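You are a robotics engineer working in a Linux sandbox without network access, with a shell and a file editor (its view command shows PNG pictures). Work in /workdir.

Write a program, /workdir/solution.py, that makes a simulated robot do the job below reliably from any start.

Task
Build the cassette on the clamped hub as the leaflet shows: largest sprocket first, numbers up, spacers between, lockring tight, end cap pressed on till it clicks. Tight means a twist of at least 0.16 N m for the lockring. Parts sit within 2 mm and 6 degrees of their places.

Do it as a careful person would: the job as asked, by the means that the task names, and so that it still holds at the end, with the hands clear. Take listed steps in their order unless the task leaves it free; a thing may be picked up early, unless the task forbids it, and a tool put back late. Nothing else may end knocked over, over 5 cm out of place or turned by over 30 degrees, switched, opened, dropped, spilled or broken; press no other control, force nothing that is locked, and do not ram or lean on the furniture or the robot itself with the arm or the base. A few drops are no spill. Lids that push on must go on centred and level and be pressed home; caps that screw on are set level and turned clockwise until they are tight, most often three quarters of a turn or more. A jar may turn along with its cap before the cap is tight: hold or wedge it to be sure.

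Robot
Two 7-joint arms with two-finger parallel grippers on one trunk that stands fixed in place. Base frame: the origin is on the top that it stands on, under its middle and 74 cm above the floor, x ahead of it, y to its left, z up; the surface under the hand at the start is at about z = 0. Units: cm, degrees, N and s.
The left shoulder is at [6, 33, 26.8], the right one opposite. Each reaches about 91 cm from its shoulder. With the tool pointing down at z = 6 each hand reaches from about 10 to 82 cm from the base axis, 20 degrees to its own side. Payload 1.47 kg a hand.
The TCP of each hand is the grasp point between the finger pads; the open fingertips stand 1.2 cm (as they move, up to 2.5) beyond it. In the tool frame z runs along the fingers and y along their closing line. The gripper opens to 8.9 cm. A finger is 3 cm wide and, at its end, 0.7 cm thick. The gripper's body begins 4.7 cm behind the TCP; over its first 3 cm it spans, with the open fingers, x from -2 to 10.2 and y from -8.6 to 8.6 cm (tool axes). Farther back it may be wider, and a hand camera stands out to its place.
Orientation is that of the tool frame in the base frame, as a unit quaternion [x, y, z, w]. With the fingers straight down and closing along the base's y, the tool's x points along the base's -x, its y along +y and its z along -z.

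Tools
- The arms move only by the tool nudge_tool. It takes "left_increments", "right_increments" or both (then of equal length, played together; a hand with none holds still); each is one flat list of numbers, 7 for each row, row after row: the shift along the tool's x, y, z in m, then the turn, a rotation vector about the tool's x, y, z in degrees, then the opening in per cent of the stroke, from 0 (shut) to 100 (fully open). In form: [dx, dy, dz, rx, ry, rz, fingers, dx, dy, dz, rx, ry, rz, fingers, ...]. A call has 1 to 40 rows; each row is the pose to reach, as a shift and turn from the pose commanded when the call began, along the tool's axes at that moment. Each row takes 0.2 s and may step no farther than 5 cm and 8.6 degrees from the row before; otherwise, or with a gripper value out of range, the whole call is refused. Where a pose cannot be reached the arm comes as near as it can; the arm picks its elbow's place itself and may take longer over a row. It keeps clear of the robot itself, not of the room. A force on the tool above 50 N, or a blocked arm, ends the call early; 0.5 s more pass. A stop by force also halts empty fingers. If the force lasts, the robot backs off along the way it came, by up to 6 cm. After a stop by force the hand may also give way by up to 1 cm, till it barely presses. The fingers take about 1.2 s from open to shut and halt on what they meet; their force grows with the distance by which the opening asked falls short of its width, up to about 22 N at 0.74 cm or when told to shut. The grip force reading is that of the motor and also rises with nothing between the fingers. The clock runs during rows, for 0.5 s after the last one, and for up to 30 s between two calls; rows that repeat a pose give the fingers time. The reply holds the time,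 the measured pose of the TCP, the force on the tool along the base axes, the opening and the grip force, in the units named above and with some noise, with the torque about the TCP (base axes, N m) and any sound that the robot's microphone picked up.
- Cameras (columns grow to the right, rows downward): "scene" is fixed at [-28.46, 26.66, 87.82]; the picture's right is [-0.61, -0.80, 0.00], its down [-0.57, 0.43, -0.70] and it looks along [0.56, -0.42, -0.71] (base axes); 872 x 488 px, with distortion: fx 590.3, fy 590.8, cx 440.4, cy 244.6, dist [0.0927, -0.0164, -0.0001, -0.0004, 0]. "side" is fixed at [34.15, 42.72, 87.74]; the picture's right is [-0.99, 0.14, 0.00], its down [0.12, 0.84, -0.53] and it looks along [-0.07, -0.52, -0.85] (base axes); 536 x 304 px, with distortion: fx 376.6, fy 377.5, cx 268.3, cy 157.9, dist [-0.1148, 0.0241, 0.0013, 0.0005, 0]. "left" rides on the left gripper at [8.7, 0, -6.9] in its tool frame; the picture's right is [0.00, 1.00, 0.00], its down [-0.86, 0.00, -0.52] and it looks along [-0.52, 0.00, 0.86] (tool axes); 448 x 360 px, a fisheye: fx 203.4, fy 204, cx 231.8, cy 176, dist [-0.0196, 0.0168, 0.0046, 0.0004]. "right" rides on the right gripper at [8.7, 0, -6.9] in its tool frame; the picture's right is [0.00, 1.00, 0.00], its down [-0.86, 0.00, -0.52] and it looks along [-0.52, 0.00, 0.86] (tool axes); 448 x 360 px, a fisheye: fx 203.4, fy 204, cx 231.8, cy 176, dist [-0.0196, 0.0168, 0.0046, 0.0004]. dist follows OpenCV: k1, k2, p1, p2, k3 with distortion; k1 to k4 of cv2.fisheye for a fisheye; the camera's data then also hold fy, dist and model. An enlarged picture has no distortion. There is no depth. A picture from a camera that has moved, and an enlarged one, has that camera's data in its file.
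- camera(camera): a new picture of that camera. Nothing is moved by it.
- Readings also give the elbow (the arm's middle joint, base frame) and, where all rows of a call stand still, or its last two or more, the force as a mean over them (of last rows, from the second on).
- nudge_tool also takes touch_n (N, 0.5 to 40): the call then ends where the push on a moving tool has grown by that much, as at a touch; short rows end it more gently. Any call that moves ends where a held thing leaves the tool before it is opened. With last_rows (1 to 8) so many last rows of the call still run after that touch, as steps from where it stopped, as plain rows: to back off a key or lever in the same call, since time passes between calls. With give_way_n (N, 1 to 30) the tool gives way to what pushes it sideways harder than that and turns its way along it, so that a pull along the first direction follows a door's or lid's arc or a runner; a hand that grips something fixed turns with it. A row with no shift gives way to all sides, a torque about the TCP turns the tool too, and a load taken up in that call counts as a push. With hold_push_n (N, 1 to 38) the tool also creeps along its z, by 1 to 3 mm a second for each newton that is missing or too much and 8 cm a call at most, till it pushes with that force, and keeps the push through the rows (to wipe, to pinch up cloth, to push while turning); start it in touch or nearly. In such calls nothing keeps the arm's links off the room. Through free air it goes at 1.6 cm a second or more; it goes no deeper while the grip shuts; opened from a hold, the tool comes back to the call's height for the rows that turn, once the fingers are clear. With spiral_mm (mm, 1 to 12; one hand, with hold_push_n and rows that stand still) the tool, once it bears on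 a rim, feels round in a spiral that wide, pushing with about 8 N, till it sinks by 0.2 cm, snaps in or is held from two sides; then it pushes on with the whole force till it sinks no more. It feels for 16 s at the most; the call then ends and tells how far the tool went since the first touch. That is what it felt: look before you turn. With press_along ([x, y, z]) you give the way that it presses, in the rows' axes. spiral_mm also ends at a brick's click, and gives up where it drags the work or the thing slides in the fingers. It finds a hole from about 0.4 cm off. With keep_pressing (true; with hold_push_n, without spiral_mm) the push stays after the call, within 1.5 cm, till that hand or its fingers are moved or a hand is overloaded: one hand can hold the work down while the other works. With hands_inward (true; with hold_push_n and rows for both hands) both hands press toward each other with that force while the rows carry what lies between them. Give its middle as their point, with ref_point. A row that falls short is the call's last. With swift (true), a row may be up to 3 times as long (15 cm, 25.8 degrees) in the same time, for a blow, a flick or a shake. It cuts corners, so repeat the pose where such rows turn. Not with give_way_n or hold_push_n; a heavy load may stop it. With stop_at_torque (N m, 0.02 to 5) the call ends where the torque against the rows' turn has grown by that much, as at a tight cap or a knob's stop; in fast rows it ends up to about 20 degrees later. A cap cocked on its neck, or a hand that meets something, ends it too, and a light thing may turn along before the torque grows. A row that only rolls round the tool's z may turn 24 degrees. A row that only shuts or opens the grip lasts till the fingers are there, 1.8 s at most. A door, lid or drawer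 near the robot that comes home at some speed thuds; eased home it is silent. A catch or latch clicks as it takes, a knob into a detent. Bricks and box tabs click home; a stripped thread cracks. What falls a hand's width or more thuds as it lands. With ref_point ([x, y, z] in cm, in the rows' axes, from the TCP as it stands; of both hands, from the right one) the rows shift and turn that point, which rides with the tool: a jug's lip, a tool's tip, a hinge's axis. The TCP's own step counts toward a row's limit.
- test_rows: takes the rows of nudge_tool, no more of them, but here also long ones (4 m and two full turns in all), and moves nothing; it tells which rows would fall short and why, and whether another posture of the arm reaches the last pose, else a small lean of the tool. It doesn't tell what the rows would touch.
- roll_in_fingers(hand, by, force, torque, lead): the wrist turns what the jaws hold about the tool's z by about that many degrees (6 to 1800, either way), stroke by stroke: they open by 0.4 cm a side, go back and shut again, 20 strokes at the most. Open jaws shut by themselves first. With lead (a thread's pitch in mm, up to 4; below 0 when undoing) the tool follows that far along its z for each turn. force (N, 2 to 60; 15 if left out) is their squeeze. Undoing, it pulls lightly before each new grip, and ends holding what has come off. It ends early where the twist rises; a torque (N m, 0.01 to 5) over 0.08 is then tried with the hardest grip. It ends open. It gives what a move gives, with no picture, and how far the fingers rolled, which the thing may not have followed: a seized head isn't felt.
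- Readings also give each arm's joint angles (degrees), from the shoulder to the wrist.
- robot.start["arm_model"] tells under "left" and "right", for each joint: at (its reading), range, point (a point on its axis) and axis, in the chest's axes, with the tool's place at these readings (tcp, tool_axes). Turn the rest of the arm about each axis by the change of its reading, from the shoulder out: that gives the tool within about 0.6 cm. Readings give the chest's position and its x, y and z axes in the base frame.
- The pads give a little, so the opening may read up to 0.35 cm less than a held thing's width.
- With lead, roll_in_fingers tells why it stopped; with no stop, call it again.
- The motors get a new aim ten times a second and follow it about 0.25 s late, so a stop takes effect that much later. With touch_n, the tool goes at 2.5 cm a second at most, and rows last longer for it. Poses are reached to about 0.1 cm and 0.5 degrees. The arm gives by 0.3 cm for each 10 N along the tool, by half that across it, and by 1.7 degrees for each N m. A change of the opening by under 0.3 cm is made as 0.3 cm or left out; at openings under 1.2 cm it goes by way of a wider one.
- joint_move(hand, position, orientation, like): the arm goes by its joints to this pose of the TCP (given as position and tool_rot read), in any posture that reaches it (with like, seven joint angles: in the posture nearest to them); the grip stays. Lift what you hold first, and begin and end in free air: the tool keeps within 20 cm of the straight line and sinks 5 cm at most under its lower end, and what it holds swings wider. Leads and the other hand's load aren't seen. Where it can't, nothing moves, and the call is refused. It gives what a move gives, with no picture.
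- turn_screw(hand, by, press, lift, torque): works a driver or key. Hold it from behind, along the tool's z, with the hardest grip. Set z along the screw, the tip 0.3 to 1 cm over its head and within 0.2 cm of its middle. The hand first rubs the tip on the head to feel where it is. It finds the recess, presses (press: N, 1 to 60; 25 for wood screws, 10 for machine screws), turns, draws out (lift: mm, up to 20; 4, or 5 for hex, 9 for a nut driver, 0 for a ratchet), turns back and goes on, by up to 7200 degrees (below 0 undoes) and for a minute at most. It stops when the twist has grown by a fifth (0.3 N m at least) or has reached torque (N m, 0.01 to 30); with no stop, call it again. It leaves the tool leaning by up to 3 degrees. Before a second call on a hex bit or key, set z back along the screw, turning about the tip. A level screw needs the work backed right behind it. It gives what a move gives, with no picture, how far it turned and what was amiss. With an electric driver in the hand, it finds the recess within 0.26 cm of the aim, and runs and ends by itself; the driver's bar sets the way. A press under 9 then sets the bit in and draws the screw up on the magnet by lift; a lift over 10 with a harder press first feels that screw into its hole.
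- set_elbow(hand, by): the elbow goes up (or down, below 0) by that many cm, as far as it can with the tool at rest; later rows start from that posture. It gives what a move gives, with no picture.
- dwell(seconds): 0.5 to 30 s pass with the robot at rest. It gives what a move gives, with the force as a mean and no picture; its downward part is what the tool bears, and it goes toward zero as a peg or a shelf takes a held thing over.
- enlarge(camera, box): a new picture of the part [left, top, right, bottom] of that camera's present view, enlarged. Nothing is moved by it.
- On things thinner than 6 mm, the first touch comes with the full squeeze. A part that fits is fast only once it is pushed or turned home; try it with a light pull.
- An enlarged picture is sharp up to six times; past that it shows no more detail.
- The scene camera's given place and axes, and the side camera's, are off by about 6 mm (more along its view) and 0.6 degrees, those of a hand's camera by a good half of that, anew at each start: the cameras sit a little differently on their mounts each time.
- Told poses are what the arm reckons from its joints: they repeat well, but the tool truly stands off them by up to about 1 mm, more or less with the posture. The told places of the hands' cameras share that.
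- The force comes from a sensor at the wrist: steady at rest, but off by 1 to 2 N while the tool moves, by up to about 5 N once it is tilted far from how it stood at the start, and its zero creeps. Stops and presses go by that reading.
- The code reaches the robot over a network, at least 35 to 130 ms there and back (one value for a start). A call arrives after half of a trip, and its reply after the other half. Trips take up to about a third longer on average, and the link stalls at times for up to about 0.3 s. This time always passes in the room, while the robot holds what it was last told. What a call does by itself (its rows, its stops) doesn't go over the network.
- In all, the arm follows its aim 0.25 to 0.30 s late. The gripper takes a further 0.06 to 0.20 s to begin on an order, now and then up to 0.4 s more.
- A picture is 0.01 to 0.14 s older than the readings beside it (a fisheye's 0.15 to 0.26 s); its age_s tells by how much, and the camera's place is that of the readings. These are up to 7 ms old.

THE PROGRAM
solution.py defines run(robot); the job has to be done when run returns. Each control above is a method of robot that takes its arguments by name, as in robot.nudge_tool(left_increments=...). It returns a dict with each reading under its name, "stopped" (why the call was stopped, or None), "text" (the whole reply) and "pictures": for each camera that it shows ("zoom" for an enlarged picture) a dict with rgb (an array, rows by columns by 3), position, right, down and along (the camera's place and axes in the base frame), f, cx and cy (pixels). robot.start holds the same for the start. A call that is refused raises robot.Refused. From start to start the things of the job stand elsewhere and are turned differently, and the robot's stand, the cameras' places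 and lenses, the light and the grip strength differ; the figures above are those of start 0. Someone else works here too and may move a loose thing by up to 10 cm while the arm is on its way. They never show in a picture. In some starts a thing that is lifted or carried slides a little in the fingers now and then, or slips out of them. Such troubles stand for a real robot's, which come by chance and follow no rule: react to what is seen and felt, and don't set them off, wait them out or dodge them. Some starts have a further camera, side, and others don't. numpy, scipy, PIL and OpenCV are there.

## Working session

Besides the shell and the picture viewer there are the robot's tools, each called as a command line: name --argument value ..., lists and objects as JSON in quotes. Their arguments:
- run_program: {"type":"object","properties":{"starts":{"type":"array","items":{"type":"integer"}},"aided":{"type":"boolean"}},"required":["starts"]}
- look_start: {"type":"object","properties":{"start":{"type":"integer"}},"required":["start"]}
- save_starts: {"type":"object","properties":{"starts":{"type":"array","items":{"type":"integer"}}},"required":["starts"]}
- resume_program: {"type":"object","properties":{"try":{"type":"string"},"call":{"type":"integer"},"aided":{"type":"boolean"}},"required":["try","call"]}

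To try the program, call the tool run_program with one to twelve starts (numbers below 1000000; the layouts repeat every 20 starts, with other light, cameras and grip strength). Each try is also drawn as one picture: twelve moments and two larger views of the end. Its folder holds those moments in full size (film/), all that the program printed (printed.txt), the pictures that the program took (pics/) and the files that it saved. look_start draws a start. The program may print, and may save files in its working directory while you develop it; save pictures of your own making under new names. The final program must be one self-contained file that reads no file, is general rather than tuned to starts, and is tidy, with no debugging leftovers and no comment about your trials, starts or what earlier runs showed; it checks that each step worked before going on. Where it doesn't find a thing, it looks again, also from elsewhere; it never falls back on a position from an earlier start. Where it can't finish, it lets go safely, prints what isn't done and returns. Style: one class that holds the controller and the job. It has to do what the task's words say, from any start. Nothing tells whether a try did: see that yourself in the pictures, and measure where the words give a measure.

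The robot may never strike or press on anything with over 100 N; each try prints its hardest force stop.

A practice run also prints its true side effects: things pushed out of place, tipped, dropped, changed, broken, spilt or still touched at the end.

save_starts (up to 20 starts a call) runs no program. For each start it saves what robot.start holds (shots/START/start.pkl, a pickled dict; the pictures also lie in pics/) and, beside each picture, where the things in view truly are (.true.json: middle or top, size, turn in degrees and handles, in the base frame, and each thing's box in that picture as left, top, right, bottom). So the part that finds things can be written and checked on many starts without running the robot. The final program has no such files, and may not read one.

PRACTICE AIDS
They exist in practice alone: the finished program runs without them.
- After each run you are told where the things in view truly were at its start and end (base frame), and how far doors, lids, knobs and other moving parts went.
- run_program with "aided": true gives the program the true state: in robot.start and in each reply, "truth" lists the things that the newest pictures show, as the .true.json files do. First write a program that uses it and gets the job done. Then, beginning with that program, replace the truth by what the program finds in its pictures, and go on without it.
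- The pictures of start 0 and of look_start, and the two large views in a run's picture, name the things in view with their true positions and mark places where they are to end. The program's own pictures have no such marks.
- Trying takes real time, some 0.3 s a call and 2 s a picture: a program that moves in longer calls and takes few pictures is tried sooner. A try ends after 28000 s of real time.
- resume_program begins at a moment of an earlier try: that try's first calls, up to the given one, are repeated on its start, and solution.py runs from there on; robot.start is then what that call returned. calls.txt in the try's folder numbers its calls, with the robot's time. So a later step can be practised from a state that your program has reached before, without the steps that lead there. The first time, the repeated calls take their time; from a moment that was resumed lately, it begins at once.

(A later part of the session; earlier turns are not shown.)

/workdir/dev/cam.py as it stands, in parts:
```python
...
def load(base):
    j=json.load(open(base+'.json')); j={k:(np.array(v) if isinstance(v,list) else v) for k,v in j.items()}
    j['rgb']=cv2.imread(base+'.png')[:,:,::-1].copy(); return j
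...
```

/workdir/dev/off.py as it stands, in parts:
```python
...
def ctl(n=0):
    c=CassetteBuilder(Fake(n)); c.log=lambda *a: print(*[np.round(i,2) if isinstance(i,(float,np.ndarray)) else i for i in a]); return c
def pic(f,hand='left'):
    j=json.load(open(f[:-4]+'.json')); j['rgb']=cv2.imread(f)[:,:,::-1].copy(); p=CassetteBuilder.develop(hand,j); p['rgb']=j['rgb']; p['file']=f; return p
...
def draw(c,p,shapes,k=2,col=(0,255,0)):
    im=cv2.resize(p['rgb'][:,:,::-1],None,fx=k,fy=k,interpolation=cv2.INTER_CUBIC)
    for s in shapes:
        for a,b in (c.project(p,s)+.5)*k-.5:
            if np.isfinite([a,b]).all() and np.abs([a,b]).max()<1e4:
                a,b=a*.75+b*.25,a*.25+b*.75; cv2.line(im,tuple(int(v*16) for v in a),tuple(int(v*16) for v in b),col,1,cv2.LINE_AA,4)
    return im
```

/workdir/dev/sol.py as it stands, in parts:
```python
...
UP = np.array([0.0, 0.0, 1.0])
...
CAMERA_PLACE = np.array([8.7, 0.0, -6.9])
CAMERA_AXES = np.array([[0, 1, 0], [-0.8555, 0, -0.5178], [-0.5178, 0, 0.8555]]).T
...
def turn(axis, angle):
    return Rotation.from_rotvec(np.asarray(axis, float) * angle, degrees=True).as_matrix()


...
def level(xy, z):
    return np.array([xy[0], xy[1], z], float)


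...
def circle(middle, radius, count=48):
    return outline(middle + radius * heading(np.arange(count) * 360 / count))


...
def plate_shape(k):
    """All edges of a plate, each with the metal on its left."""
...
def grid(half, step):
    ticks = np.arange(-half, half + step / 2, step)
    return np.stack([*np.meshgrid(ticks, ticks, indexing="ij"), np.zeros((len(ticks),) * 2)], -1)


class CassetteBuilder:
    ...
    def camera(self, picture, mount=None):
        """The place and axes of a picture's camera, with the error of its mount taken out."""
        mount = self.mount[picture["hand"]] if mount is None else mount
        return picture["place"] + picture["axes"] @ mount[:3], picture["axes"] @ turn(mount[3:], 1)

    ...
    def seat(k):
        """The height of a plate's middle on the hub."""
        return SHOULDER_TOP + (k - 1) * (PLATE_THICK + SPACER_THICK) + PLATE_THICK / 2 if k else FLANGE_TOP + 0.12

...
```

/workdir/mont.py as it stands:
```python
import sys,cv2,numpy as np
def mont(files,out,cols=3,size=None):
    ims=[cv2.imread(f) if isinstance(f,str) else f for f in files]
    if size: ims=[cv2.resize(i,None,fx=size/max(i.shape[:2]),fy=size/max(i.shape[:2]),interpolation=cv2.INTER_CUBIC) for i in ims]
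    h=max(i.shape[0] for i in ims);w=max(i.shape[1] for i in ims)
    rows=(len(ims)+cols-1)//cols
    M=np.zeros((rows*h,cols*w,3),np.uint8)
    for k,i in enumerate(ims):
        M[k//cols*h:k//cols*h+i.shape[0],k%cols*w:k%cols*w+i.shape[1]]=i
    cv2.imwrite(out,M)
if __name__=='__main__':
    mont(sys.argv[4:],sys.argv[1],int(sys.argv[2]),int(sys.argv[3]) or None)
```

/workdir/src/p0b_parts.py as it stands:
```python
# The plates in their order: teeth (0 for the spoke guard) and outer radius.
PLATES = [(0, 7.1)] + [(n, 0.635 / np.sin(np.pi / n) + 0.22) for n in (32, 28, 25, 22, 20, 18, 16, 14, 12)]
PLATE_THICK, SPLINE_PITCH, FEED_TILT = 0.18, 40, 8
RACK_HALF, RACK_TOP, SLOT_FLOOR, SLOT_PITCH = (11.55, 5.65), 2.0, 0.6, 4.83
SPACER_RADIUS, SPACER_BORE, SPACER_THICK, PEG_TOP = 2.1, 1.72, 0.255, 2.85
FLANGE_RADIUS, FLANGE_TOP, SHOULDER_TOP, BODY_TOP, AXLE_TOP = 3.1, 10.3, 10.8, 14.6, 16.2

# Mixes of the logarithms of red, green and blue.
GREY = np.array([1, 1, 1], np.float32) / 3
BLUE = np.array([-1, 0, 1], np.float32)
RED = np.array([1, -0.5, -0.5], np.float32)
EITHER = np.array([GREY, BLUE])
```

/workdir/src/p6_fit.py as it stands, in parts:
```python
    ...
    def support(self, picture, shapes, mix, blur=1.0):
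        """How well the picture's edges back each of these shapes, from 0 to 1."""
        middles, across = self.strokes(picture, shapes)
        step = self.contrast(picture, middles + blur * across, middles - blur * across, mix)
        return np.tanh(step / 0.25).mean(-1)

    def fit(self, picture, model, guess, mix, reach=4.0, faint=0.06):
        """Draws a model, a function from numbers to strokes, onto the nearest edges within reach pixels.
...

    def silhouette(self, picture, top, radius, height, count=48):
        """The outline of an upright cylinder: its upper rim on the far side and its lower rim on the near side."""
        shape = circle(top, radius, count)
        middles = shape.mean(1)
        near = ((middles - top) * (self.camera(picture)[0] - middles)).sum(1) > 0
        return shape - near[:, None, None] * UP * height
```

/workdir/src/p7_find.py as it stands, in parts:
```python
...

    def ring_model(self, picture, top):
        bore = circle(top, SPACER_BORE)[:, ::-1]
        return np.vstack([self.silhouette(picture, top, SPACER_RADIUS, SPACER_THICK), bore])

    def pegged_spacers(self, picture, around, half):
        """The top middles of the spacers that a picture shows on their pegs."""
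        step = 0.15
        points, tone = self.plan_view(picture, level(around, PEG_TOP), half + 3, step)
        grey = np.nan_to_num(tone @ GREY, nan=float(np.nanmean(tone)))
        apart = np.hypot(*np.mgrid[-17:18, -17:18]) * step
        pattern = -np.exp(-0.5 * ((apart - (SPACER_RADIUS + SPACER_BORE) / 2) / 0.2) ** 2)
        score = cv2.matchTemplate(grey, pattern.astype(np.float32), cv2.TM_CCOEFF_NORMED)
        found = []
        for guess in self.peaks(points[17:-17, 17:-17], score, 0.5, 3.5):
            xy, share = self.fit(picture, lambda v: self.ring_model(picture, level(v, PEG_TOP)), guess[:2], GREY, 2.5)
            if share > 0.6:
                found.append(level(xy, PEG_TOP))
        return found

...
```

View /workdir/v/a.png

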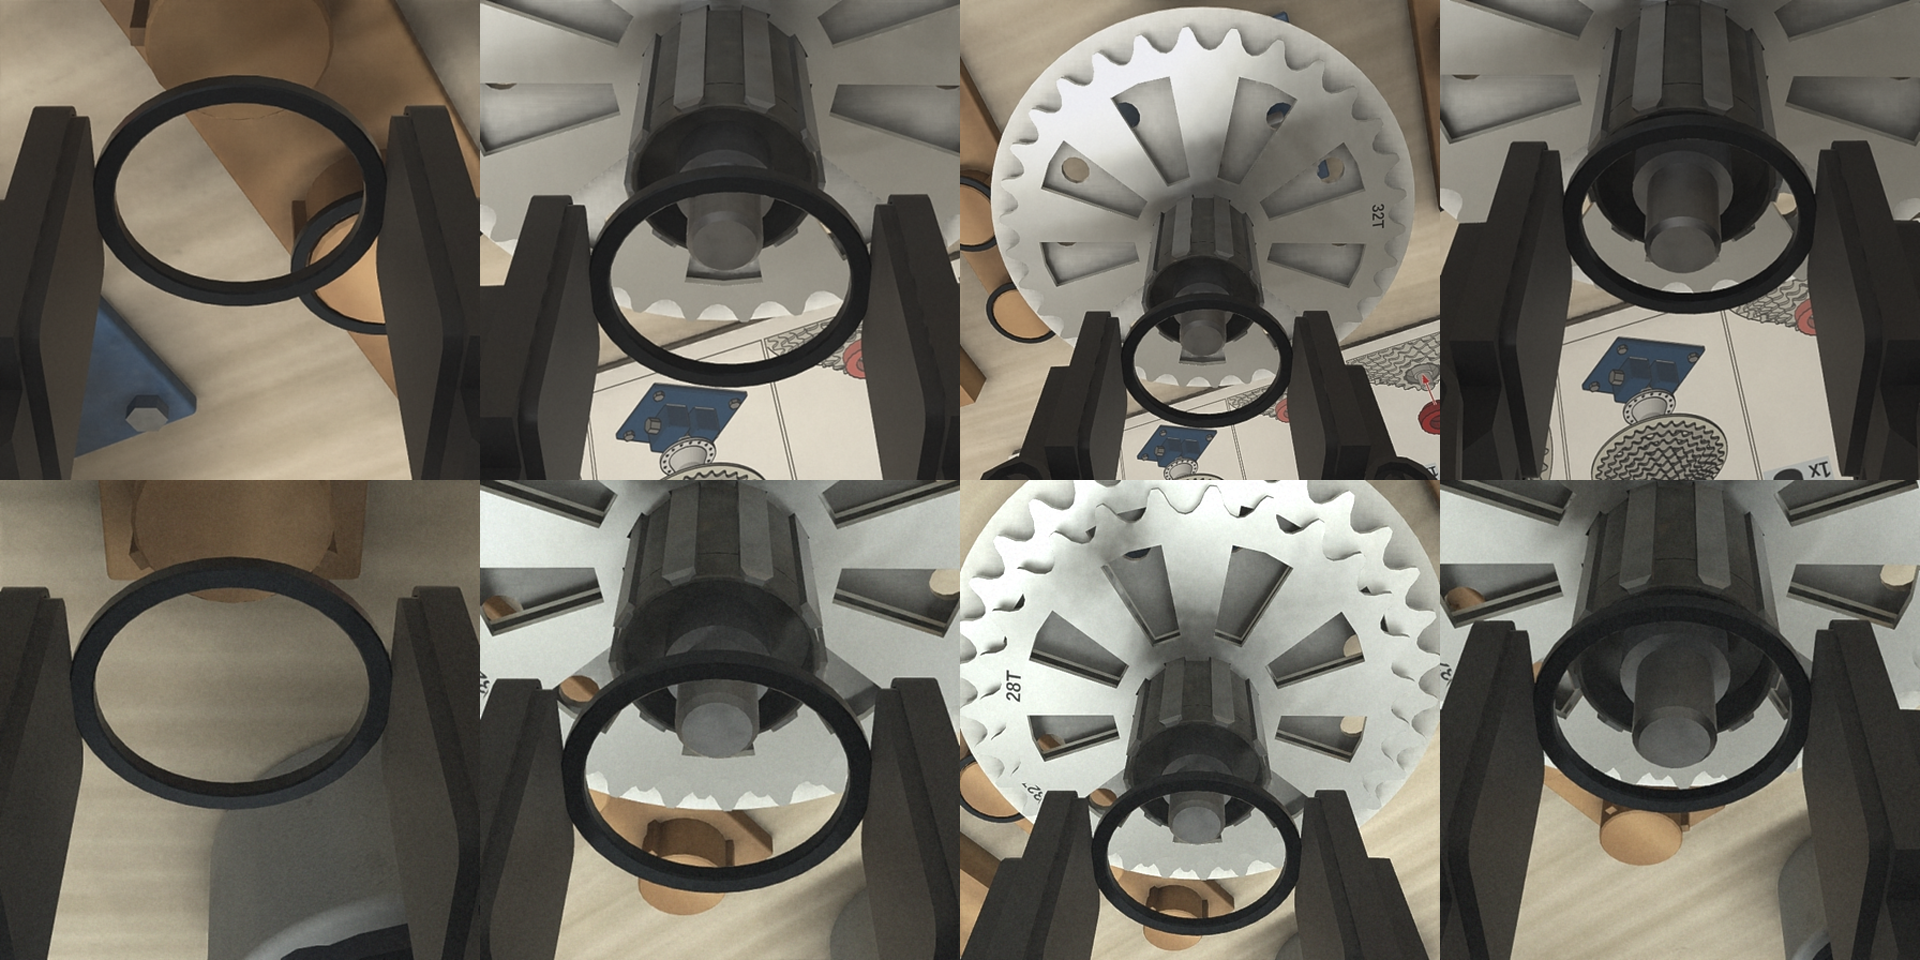

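```bash
cd /workdir; python3 - <<'E'
s=open('src/p6_fit.py').read()
a=s.index("    def silhouette")
s=s[:a]+'''    def flanks(self, picture, shape, normal):
        """Which strokes of a flat shape top a wall that faces the camera."""
        outward = np.cross(shape[:, 1] - shape[:, 0], normal)
        return (outward * (self.camera(picture)[0] - shape.mean(1))).sum(1) > 0

    def silhouette(self, picture, shape, height, normal=UP):
        """The outline of a body of this height, given the shape of its upper face."""
        return shape - self.flanks(picture, shape, normal)[:, None, None] * normal * height
'''
open('src/p6_fit.py','w').write(s)
s=open('src/p7_find.py').read()
a=s.index("    def ring_model"); b=s.index("    def pegged_spacers")
s=s[:a]+'''    def ring_model(self, picture, top):
        """A spacer on its peg."""
        rim = self.silhouette(picture, circle(top, SPACER_RADIUS), SPACER_THICK)
        return np.vstack([rim, circle(top, PEG_RADIUS)[:, ::-1]])

'''+s[b:]
s=s.replace("(SPACER_RADIUS + SPACER_BORE) / 2","(SPACER_RADIUS + PEG_RADIUS) / 2")
open('src/p7_find.py','w').write(s)
s=open('src/p0b_parts.py').read()
s=s.replace("SPACER_RADIUS, SPACER_BORE, SPACER_THICK, PEG_TOP = 2.1, 1.72, 0.255, 2.85","SPACER_RADIUS, SPACER_BORE, SPACER_THICK, PEG_RADIUS, PEG_TOP = 2.1, 1.775, 0.255, 1.72, 2.85")
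open('src/p0b_parts.py','w').write(s)
E
cat > dev/t13.py <<'E'
from off import *
c=ctl(0); c.__dict__.update(pickle.load(open('runs/016_start0/plate1.pkl','rb')))
ims=[]
def tcp(p):
    R=p['axes']@CAMERA_AXES.T; return p['place']-R@CAMERA_PLACE,R
def ring(p,v,ro=SPACER_RADIUS,ri=SPACER_BORE,t=SPACER_THICK):
    A=turn(np.r_[v[3:5],0],10); sh=np.vstack([circle(np.zeros(3),ro),circle(np.zeros(3),ri)[:,::-1]])@A.T+v[:3]
    return c.silhouette(p,sh,t,A[:,2])
for h,fs,k,yaw in (('left',('127','133','136','134'),1,-100),('right',('194','200','203','201'),2,-140),('right',('260','265','268','266'),2,-140)):
    for f in fs[:3]:
        p=pic(f'runs/018_start0/pics/{f}_zoom.png',h); P,R=tcp(p); v=np.r_[P+R[:,2]*1.8,0,0]
        for reach in (25,10,4): v,sh=c.fit(p,lambda v:ring(p,v),v,GREY,reach)
        w,sh2=c.fit(p,lambda w:ring(p,np.r_[w[:5]],SPACER_RADIUS,w[5],w[6]),np.r_[v,1.775,.255],GREY,3)
        print(f,P,v,'off',(v[:3]-P)@R,round(sh,2),np.round(w,3)[2:],round(sh2,2))
        if f==fs[1]: ims.append(draw(c,p,[ring(p,v)],2))
    p=pic(f'runs/018_start0/pics/{fs[3]}_zoom.png',h)
    def stack(v):
        S=plate_shape(k)@turn(UP,yaw+v[3]*5).T+[v[0],v[1],v[2]+c.seat(k)+.09]
        return np.vstack([S,S[c.flanks(p,S,UP)]-UP*.18])
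    spots=grid(.3,.05).reshape(-1,3); v=np.r_[c.axis[h],0]; v[:3]+=spots[c.support(p,stack(v)+spots[:,None,None],EITHER,1.5).argmax()]
    v,sh=c.fit(p,stack,v,EITHER,4); print('  stack',v,sh,c.axis[h]); ims.append(draw(c,p,[stack(v)],2))
mont(ims[:4],'v/a.png',2)
E
python3 dev/t13.py
```

```text
127 [18.9   4.29  8.92] [18.95  4.28  6.81 -0.05  0.01] off [-0.05  0.01  2.11] 0.42 [ 6.81 -0.03  0.04  1.8   0.2 ] 0.89
133 [26.02 -8.91 19.05] [26.02 -8.89 17.   -0.03 -0.  ] off [0.01 0.01 2.05] 0.48 [16.94 -0.04 -0.    1.79  0.19] 0.86
136 [26.06 -8.91 17.43] [26.07 -8.92 15.41  0.02 -0.15] off [-0.01 -0.02  2.02] 0.51 [15.3  -0.03 -0.01  1.8   0.19] 0.81Traceback (most recent call last):
  File "/workdir/dev/t13.py", line 21, in <module>
    v,sh=c.fit(p,stack,v,EITHER,4); print('  stack',v,sh,c.axis[h]); ims.append(draw(c,p,[stack(v)],2))
         ~~~~~^^^^^^^^^^^^^^^^^^^^
  File "/workdir/dev/sol.py", line 515, in fit
    jac = np.stack([((self.strokes(picture, model(values + 0.01 * e))[0] - middles) * across).sum(1) / 0.01
                      ~~~~~~~~~~~~~~~~~~~~~~~~~~~~~~~~~~~~~~~~~~~~~~~~~~~^~~~~~~~~
ValueError: operands could not be broadcast together with shapes (610,2) (609,2) 
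```

View /workdir/v/a.png

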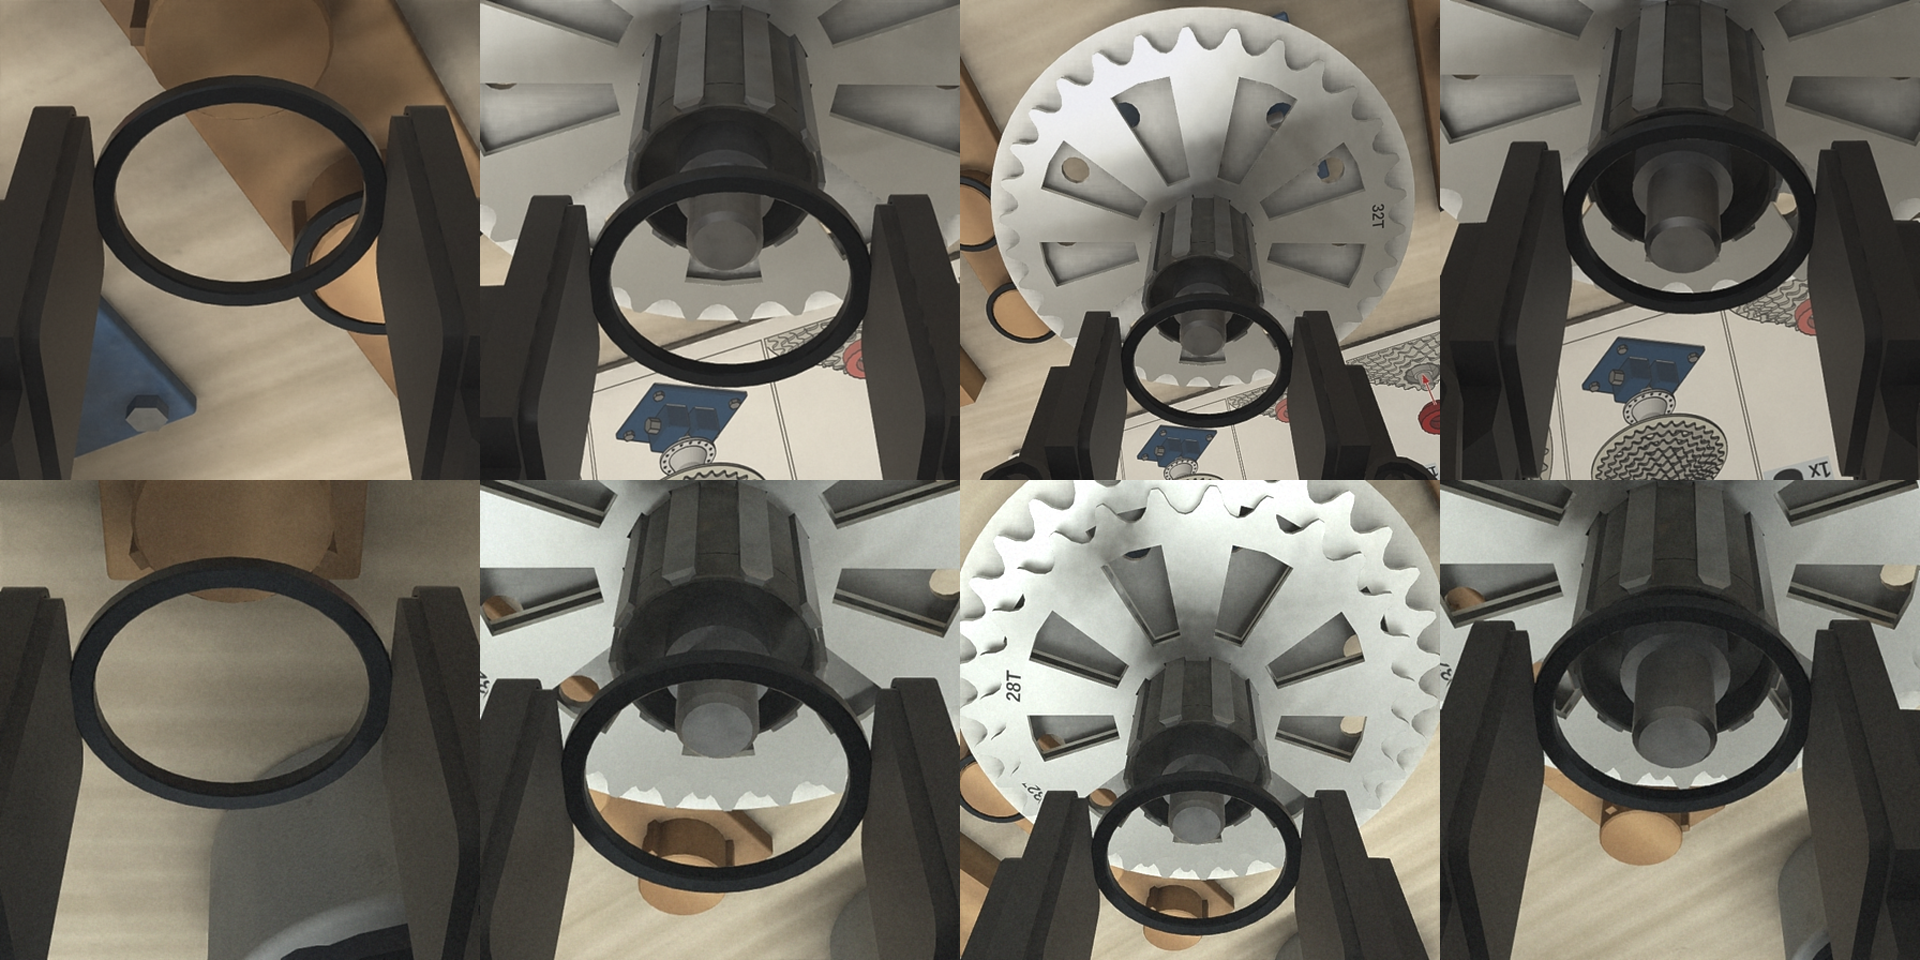

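```bash
cd /workdir; for f in 127 133 134 136; do cat runs/018_start0/pics/${f}_zoom.json | tr -d '\n ' | cut -c1-420; echo; done; cat runs/018_start0/pics/000_left.json shots/0/pics/000_left.json | tr -d '\n ' | cut -c1-700
```

```text
{"position":[11.38,8.61,15.85],"right":[0.4972,0.8677,-0.0008],"down":[0.7441,-0.4259,0.5148],"along":[0.4463,-0.2565,-0.8573],"f":859.9,"cx":222.8,"cy":12.0,"age_s":0.241}

{"position":[17.83,-5.95,25.94],"right":[0.3413,0.9399,0.0019],"down":[0.8033,-0.2928,0.5187],"along":[0.4882,-0.1755,-0.8549],"f":825.9,"cx":232.2,"cy":98.5,"age_s":0.236}

{"position":[17.84,-5.95,25.95],"right":[0.3412,0.94,0.0019],"down":[0.8033,-0.2926,0.5187],"along":[0.4882,-0.1755,-0.8549],"f":503.0,"cx":229.6,"cy":239.4,"age_s":0.235}

{"position":[17.87,-5.95,24.32],"right":[0.3414,0.94,0.0021],"down":[0.8032,-0.2929,0.5187],"along":[0.4881,-0.1754,-0.855],"f":743.0,"cx":231.8,"cy":56.8,"age_s":0.215}

{"position":[23.07,-5.1,46.26],"right":[-0.0009,1.0,0.0004],"down":[0.8553,0.0005,0.518],"along":[0.518,0.0008,-0.8553],"f":203.4,"cx":231.8,"cy":176.0,"fy":204.0,"dist":[-0.0196,0.0168,0.0046,0.0004],"model":"fisheye","age_s":0.234}cat: runs/018_start0/pics/000_left.json: No such file or directory
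```

```bash
cd /workdir; python3 - <<'E'
import pickle,numpy as np
from scipy.spatial.transform import Rotation as Ro
np.set_printoptions(precision=3,suppress=True)
for n in range(0,8):
    s=pickle.load(open(f'shots/{n}/start.pkl','rb'))
    for h in ('left','right'):
        R=Ro.from_quat(s[h+'_tool_rot']).as_matrix(); p=s['pictures'][h]
        print(n,(np.array(p['position'])-s[h+'_position'])@R,np.array(p['along'])@R,end='   ')
    print()
E
sed -n '/in hand/,/tips/p' runs/018_start0/log.txt | head -8 | cut -c1-150
```

```text
0 [ 8.57  0.03 -6.91] [-0.518  0.001  0.855]   0 [ 8.654  0.027 -6.883] [-0.518  0.001  0.855]   
1 [ 8.73  -0.103 -6.92 ] [-0.517  0.001  0.856]   1 [ 8.65 -0.02 -6.9 ] [-0.516  0.001  0.857]   
2 [ 8.68 -0.16 -6.91] [-0.517  0.002  0.856]   2 [ 8.63 -0.02 -6.91] [-0.517  0.001  0.856]   
3 [ 8.72 -0.12 -6.91] [-0.518  0.001  0.855]   3 [ 8.65  0.01 -6.88] [-0.518  0.     0.855]   
4 [ 8.59 -0.12 -6.92] [-0.516  0.003  0.857]   4 [ 8.67   0.047 -6.89 ] [-0.517  0.002  0.856]   
5 [ 8.7  -0.1  -6.89] [-0.517  0.001  0.856]   5 [ 8.654  0.015 -6.863] [-0.518 -0.001  0.855]   
6 [ 8.73 -0.06 -6.92] [-0.517 -0.001  0.856]   6 [ 8.66 -0.04 -6.9 ] [-0.518 -0.001  0.855]   
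7 [ 8.63 -0.11 -6.92] [-0.519  0.001  0.855]   7 [ 8.69  0.04 -6.9 ] [-0.518  0.001  0.855]   
[133] in hand [-0.02, 0.07, 2.01] 0.32
[135] jm left [23.04, -3.44, 28.19] [41.37, -29.89, 26.35, 139.08, -0.33, 51.67, -140.27] dq 1.43 None
[136] jm left [25.91, -8.95, 22.0] [43.24, -0.48, 21.31, 118.83, 0.2, 61.62, -135.54] dq 3.99 None
[137] glide left [25.91, -8.95, 22.0] err [0.0, -0.01, 0.0] 0.17 w 4.18 F [-0.8, -0.4, 0.1]  []
[138] glide left [25.91, -8.95, 19.03] err [-0.03, 0.04, 0.0] 0.17 w 4.18 F [-0.8, -0.4, 0.2]  []
[138] pose [25.88, -8.91, 19.03] [[-0.94, 0.34, 0.0], [0.34, 0.94, 0.0], [-0.0, 0.0, -1.0]]
[140] glide left [25.91, -8.95, 17.43] err [0.01, 0.03, -0.01] 0.17 w 4.18 F [-0.6, -0.3, 0.1]  []
[140] TRUTH sp hover [('spoke guard', [25.8, -9.0, 10.4], [14.2, 14.2, 0.2]), ('thirty-two', [25.8, -9.0, 10.9], [13.4, 13.4, 0.2]), ('sprocket spacer
```

```bash
cd /workdir; cat > dev/t13.py <<'E'
from off import *
c=ctl(0); c.__dict__.update(pickle.load(open('runs/016_start0/plate1.pkl','rb')))
ims=[]
def tcp(p):
    R=p['axes']@CAMERA_AXES.T; return p['place']-R@CAMERA_PLACE,R
def ring(p,top,w):
    ro,ri,t=w; sh=np.vstack([circle(top,2.1),circle(top,1.8)[:,::-1]]); m=c.flanks(p,sh,UP)
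    sh=np.vstack([circle(np.zeros(3),ro),circle(np.zeros(3),ri)[:,::-1]]); return sh-m[:,None,None]*UP*t
for h,fs,k,yaw in (('left',('127','133','136','134'),1,-100),('right',('194','200','203','201'),2,-140),('right',('260','265','268','266'),2,-140)):
    for f in fs[:3]:
        p=pic(f'runs/018_start0/pics/{f}_zoom.png',h); P,R=tcp(p); top=P+R[:,2]*2.0; v=np.r_[top,0,0]
        def mod(v,w=(2.1,1.8,.2)): return ring(p,top,w)@turn(np.r_[v[3:5],0],10).T+v[:3]
        for reach in (25,10,4): v,sh=c.fit(p,mod,v,GREY,reach)
        w,sh2=c.fit(p,lambda w:mod(w,(2.1,w[5],w[6])),np.r_[v,1.8,.2],GREY,3)
        print(f,P,v,'off',(v[:3]-P)@R,round(sh,2),np.round(w,3)[2:],round(sh2,2))
        if f==fs[1]: ims.append(draw(c,p,[mod(v)],2))
    p=pic(f'runs/018_start0/pics/{fs[3]}_zoom.png',h)
    S=plate_shape(k)@turn(UP,yaw).T+level(c.axis[h],c.seat(k)+.09); S=np.vstack([S,S[c.flanks(p,S,UP)]-UP*.18])-c.axis[h]
    def stack(v): return S@turn(UP,v[3]*5).T+v[:3]
    spots=grid(.3,.05).reshape(-1,3); v=np.r_[c.axis[h],0]; v[:3]+=spots[c.support(p,stack(v)+spots[:,None,None],EITHER,1.5).argmax()]
    v,sh=c.fit(p,stack,v,EITHER,4); print('  stack',v,sh,c.axis[h]); ims.append(draw(c,p,[stack(v)],2))
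    G=c.silhouette(p,circle(level(c.axis[h],10.55),7.1,120),.25); print('  guard',c.fit(p,lambda v:G+v,v[:3]-c.axis[h],EITHER,4))
mont(ims[:4],'v/a.png',2)
E
python3 dev/t13.py
```

```text
127 [18.9   4.29  8.92] [18.97  4.26  6.8  -0.03  0.04] off [-0.08  0.01  2.12] 0.9 [ 6.8  -0.04  0.04  1.8   0.2 ] 0.89
133 [26.02 -8.91 19.05] [26.11 -8.92 16.92 -0.04 -0.01] off [-0.09  0.01  2.13] 0.84 [16.93 -0.04 -0.01  1.8   0.19] 0.84
136 [26.06 -8.91 17.43] [26.15 -8.93 15.29 -0.04 -0.02] off [-0.09  0.01  2.14] 0.82 [15.28 -0.04 -0.03  1.8   0.2 ] 0.8
  stack [25.94 -8.96  0.03 -0.09] 0.5435139573070608 [25.91 -8.95  0.  ]
  guard (array([-0.02,  0.  ,  0.08]), 0.825)
194 [12.38  4.29  8.9 ] [12.23  4.3   6.79  0.03  0.04] off [-0.15 -0.02  2.11] 0.89 [6.81 0.03 0.04 1.79 0.2 ] 0.9
200 [25.73 -8.96 19.04] [25.64 -8.84 16.93  0.08  0.02] off [-0.15 -0.02  2.11] 0.86 [16.94  0.07  0.02  1.8   0.2 ] 0.89
203 [25.74 -8.9  17.4 ] [25.64 -8.79 15.29  0.09  0.02] off [-0.14 -0.02  2.11] 0.75 [15.3   0.09  0.02  1.8   0.2 ] 0.75
  stack [25.85 -8.97  0.01  0.  ] 0.4982394366197183 [25.77 -8.97  0.  ]
  guard (array([ 0.08, -0.03,  0.07]), 0.475)
260 [31.49  4.19  8.88] [31.49  4.22  6.83  0.03  0.04] off [ 0.02 -0.03  2.05] 0.81 [6.84 0.03 0.05 1.79 0.2 ] 0.86
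265 [25.75 -8.95 19.05] [25.74 -8.93 16.98  0.03  0.09] off [ 0.   -0.02  2.08] 0.81 [16.98  0.03  0.08  1.8   0.2 ] 0.81
268 [25.74 -8.96 17.43] [25.75 -8.93 15.37  0.03  0.08] off [ 0.02 -0.02  2.06] 0.77 [15.38  0.03  0.08  1.79  0.19] 0.75
  stack [25.79 -8.92 -0.   -0.  ] 0.5008726003490401 [25.77 -8.97  0.  ]
  guard (array([0.02, 0.05, 0.05]), 0.275)
```

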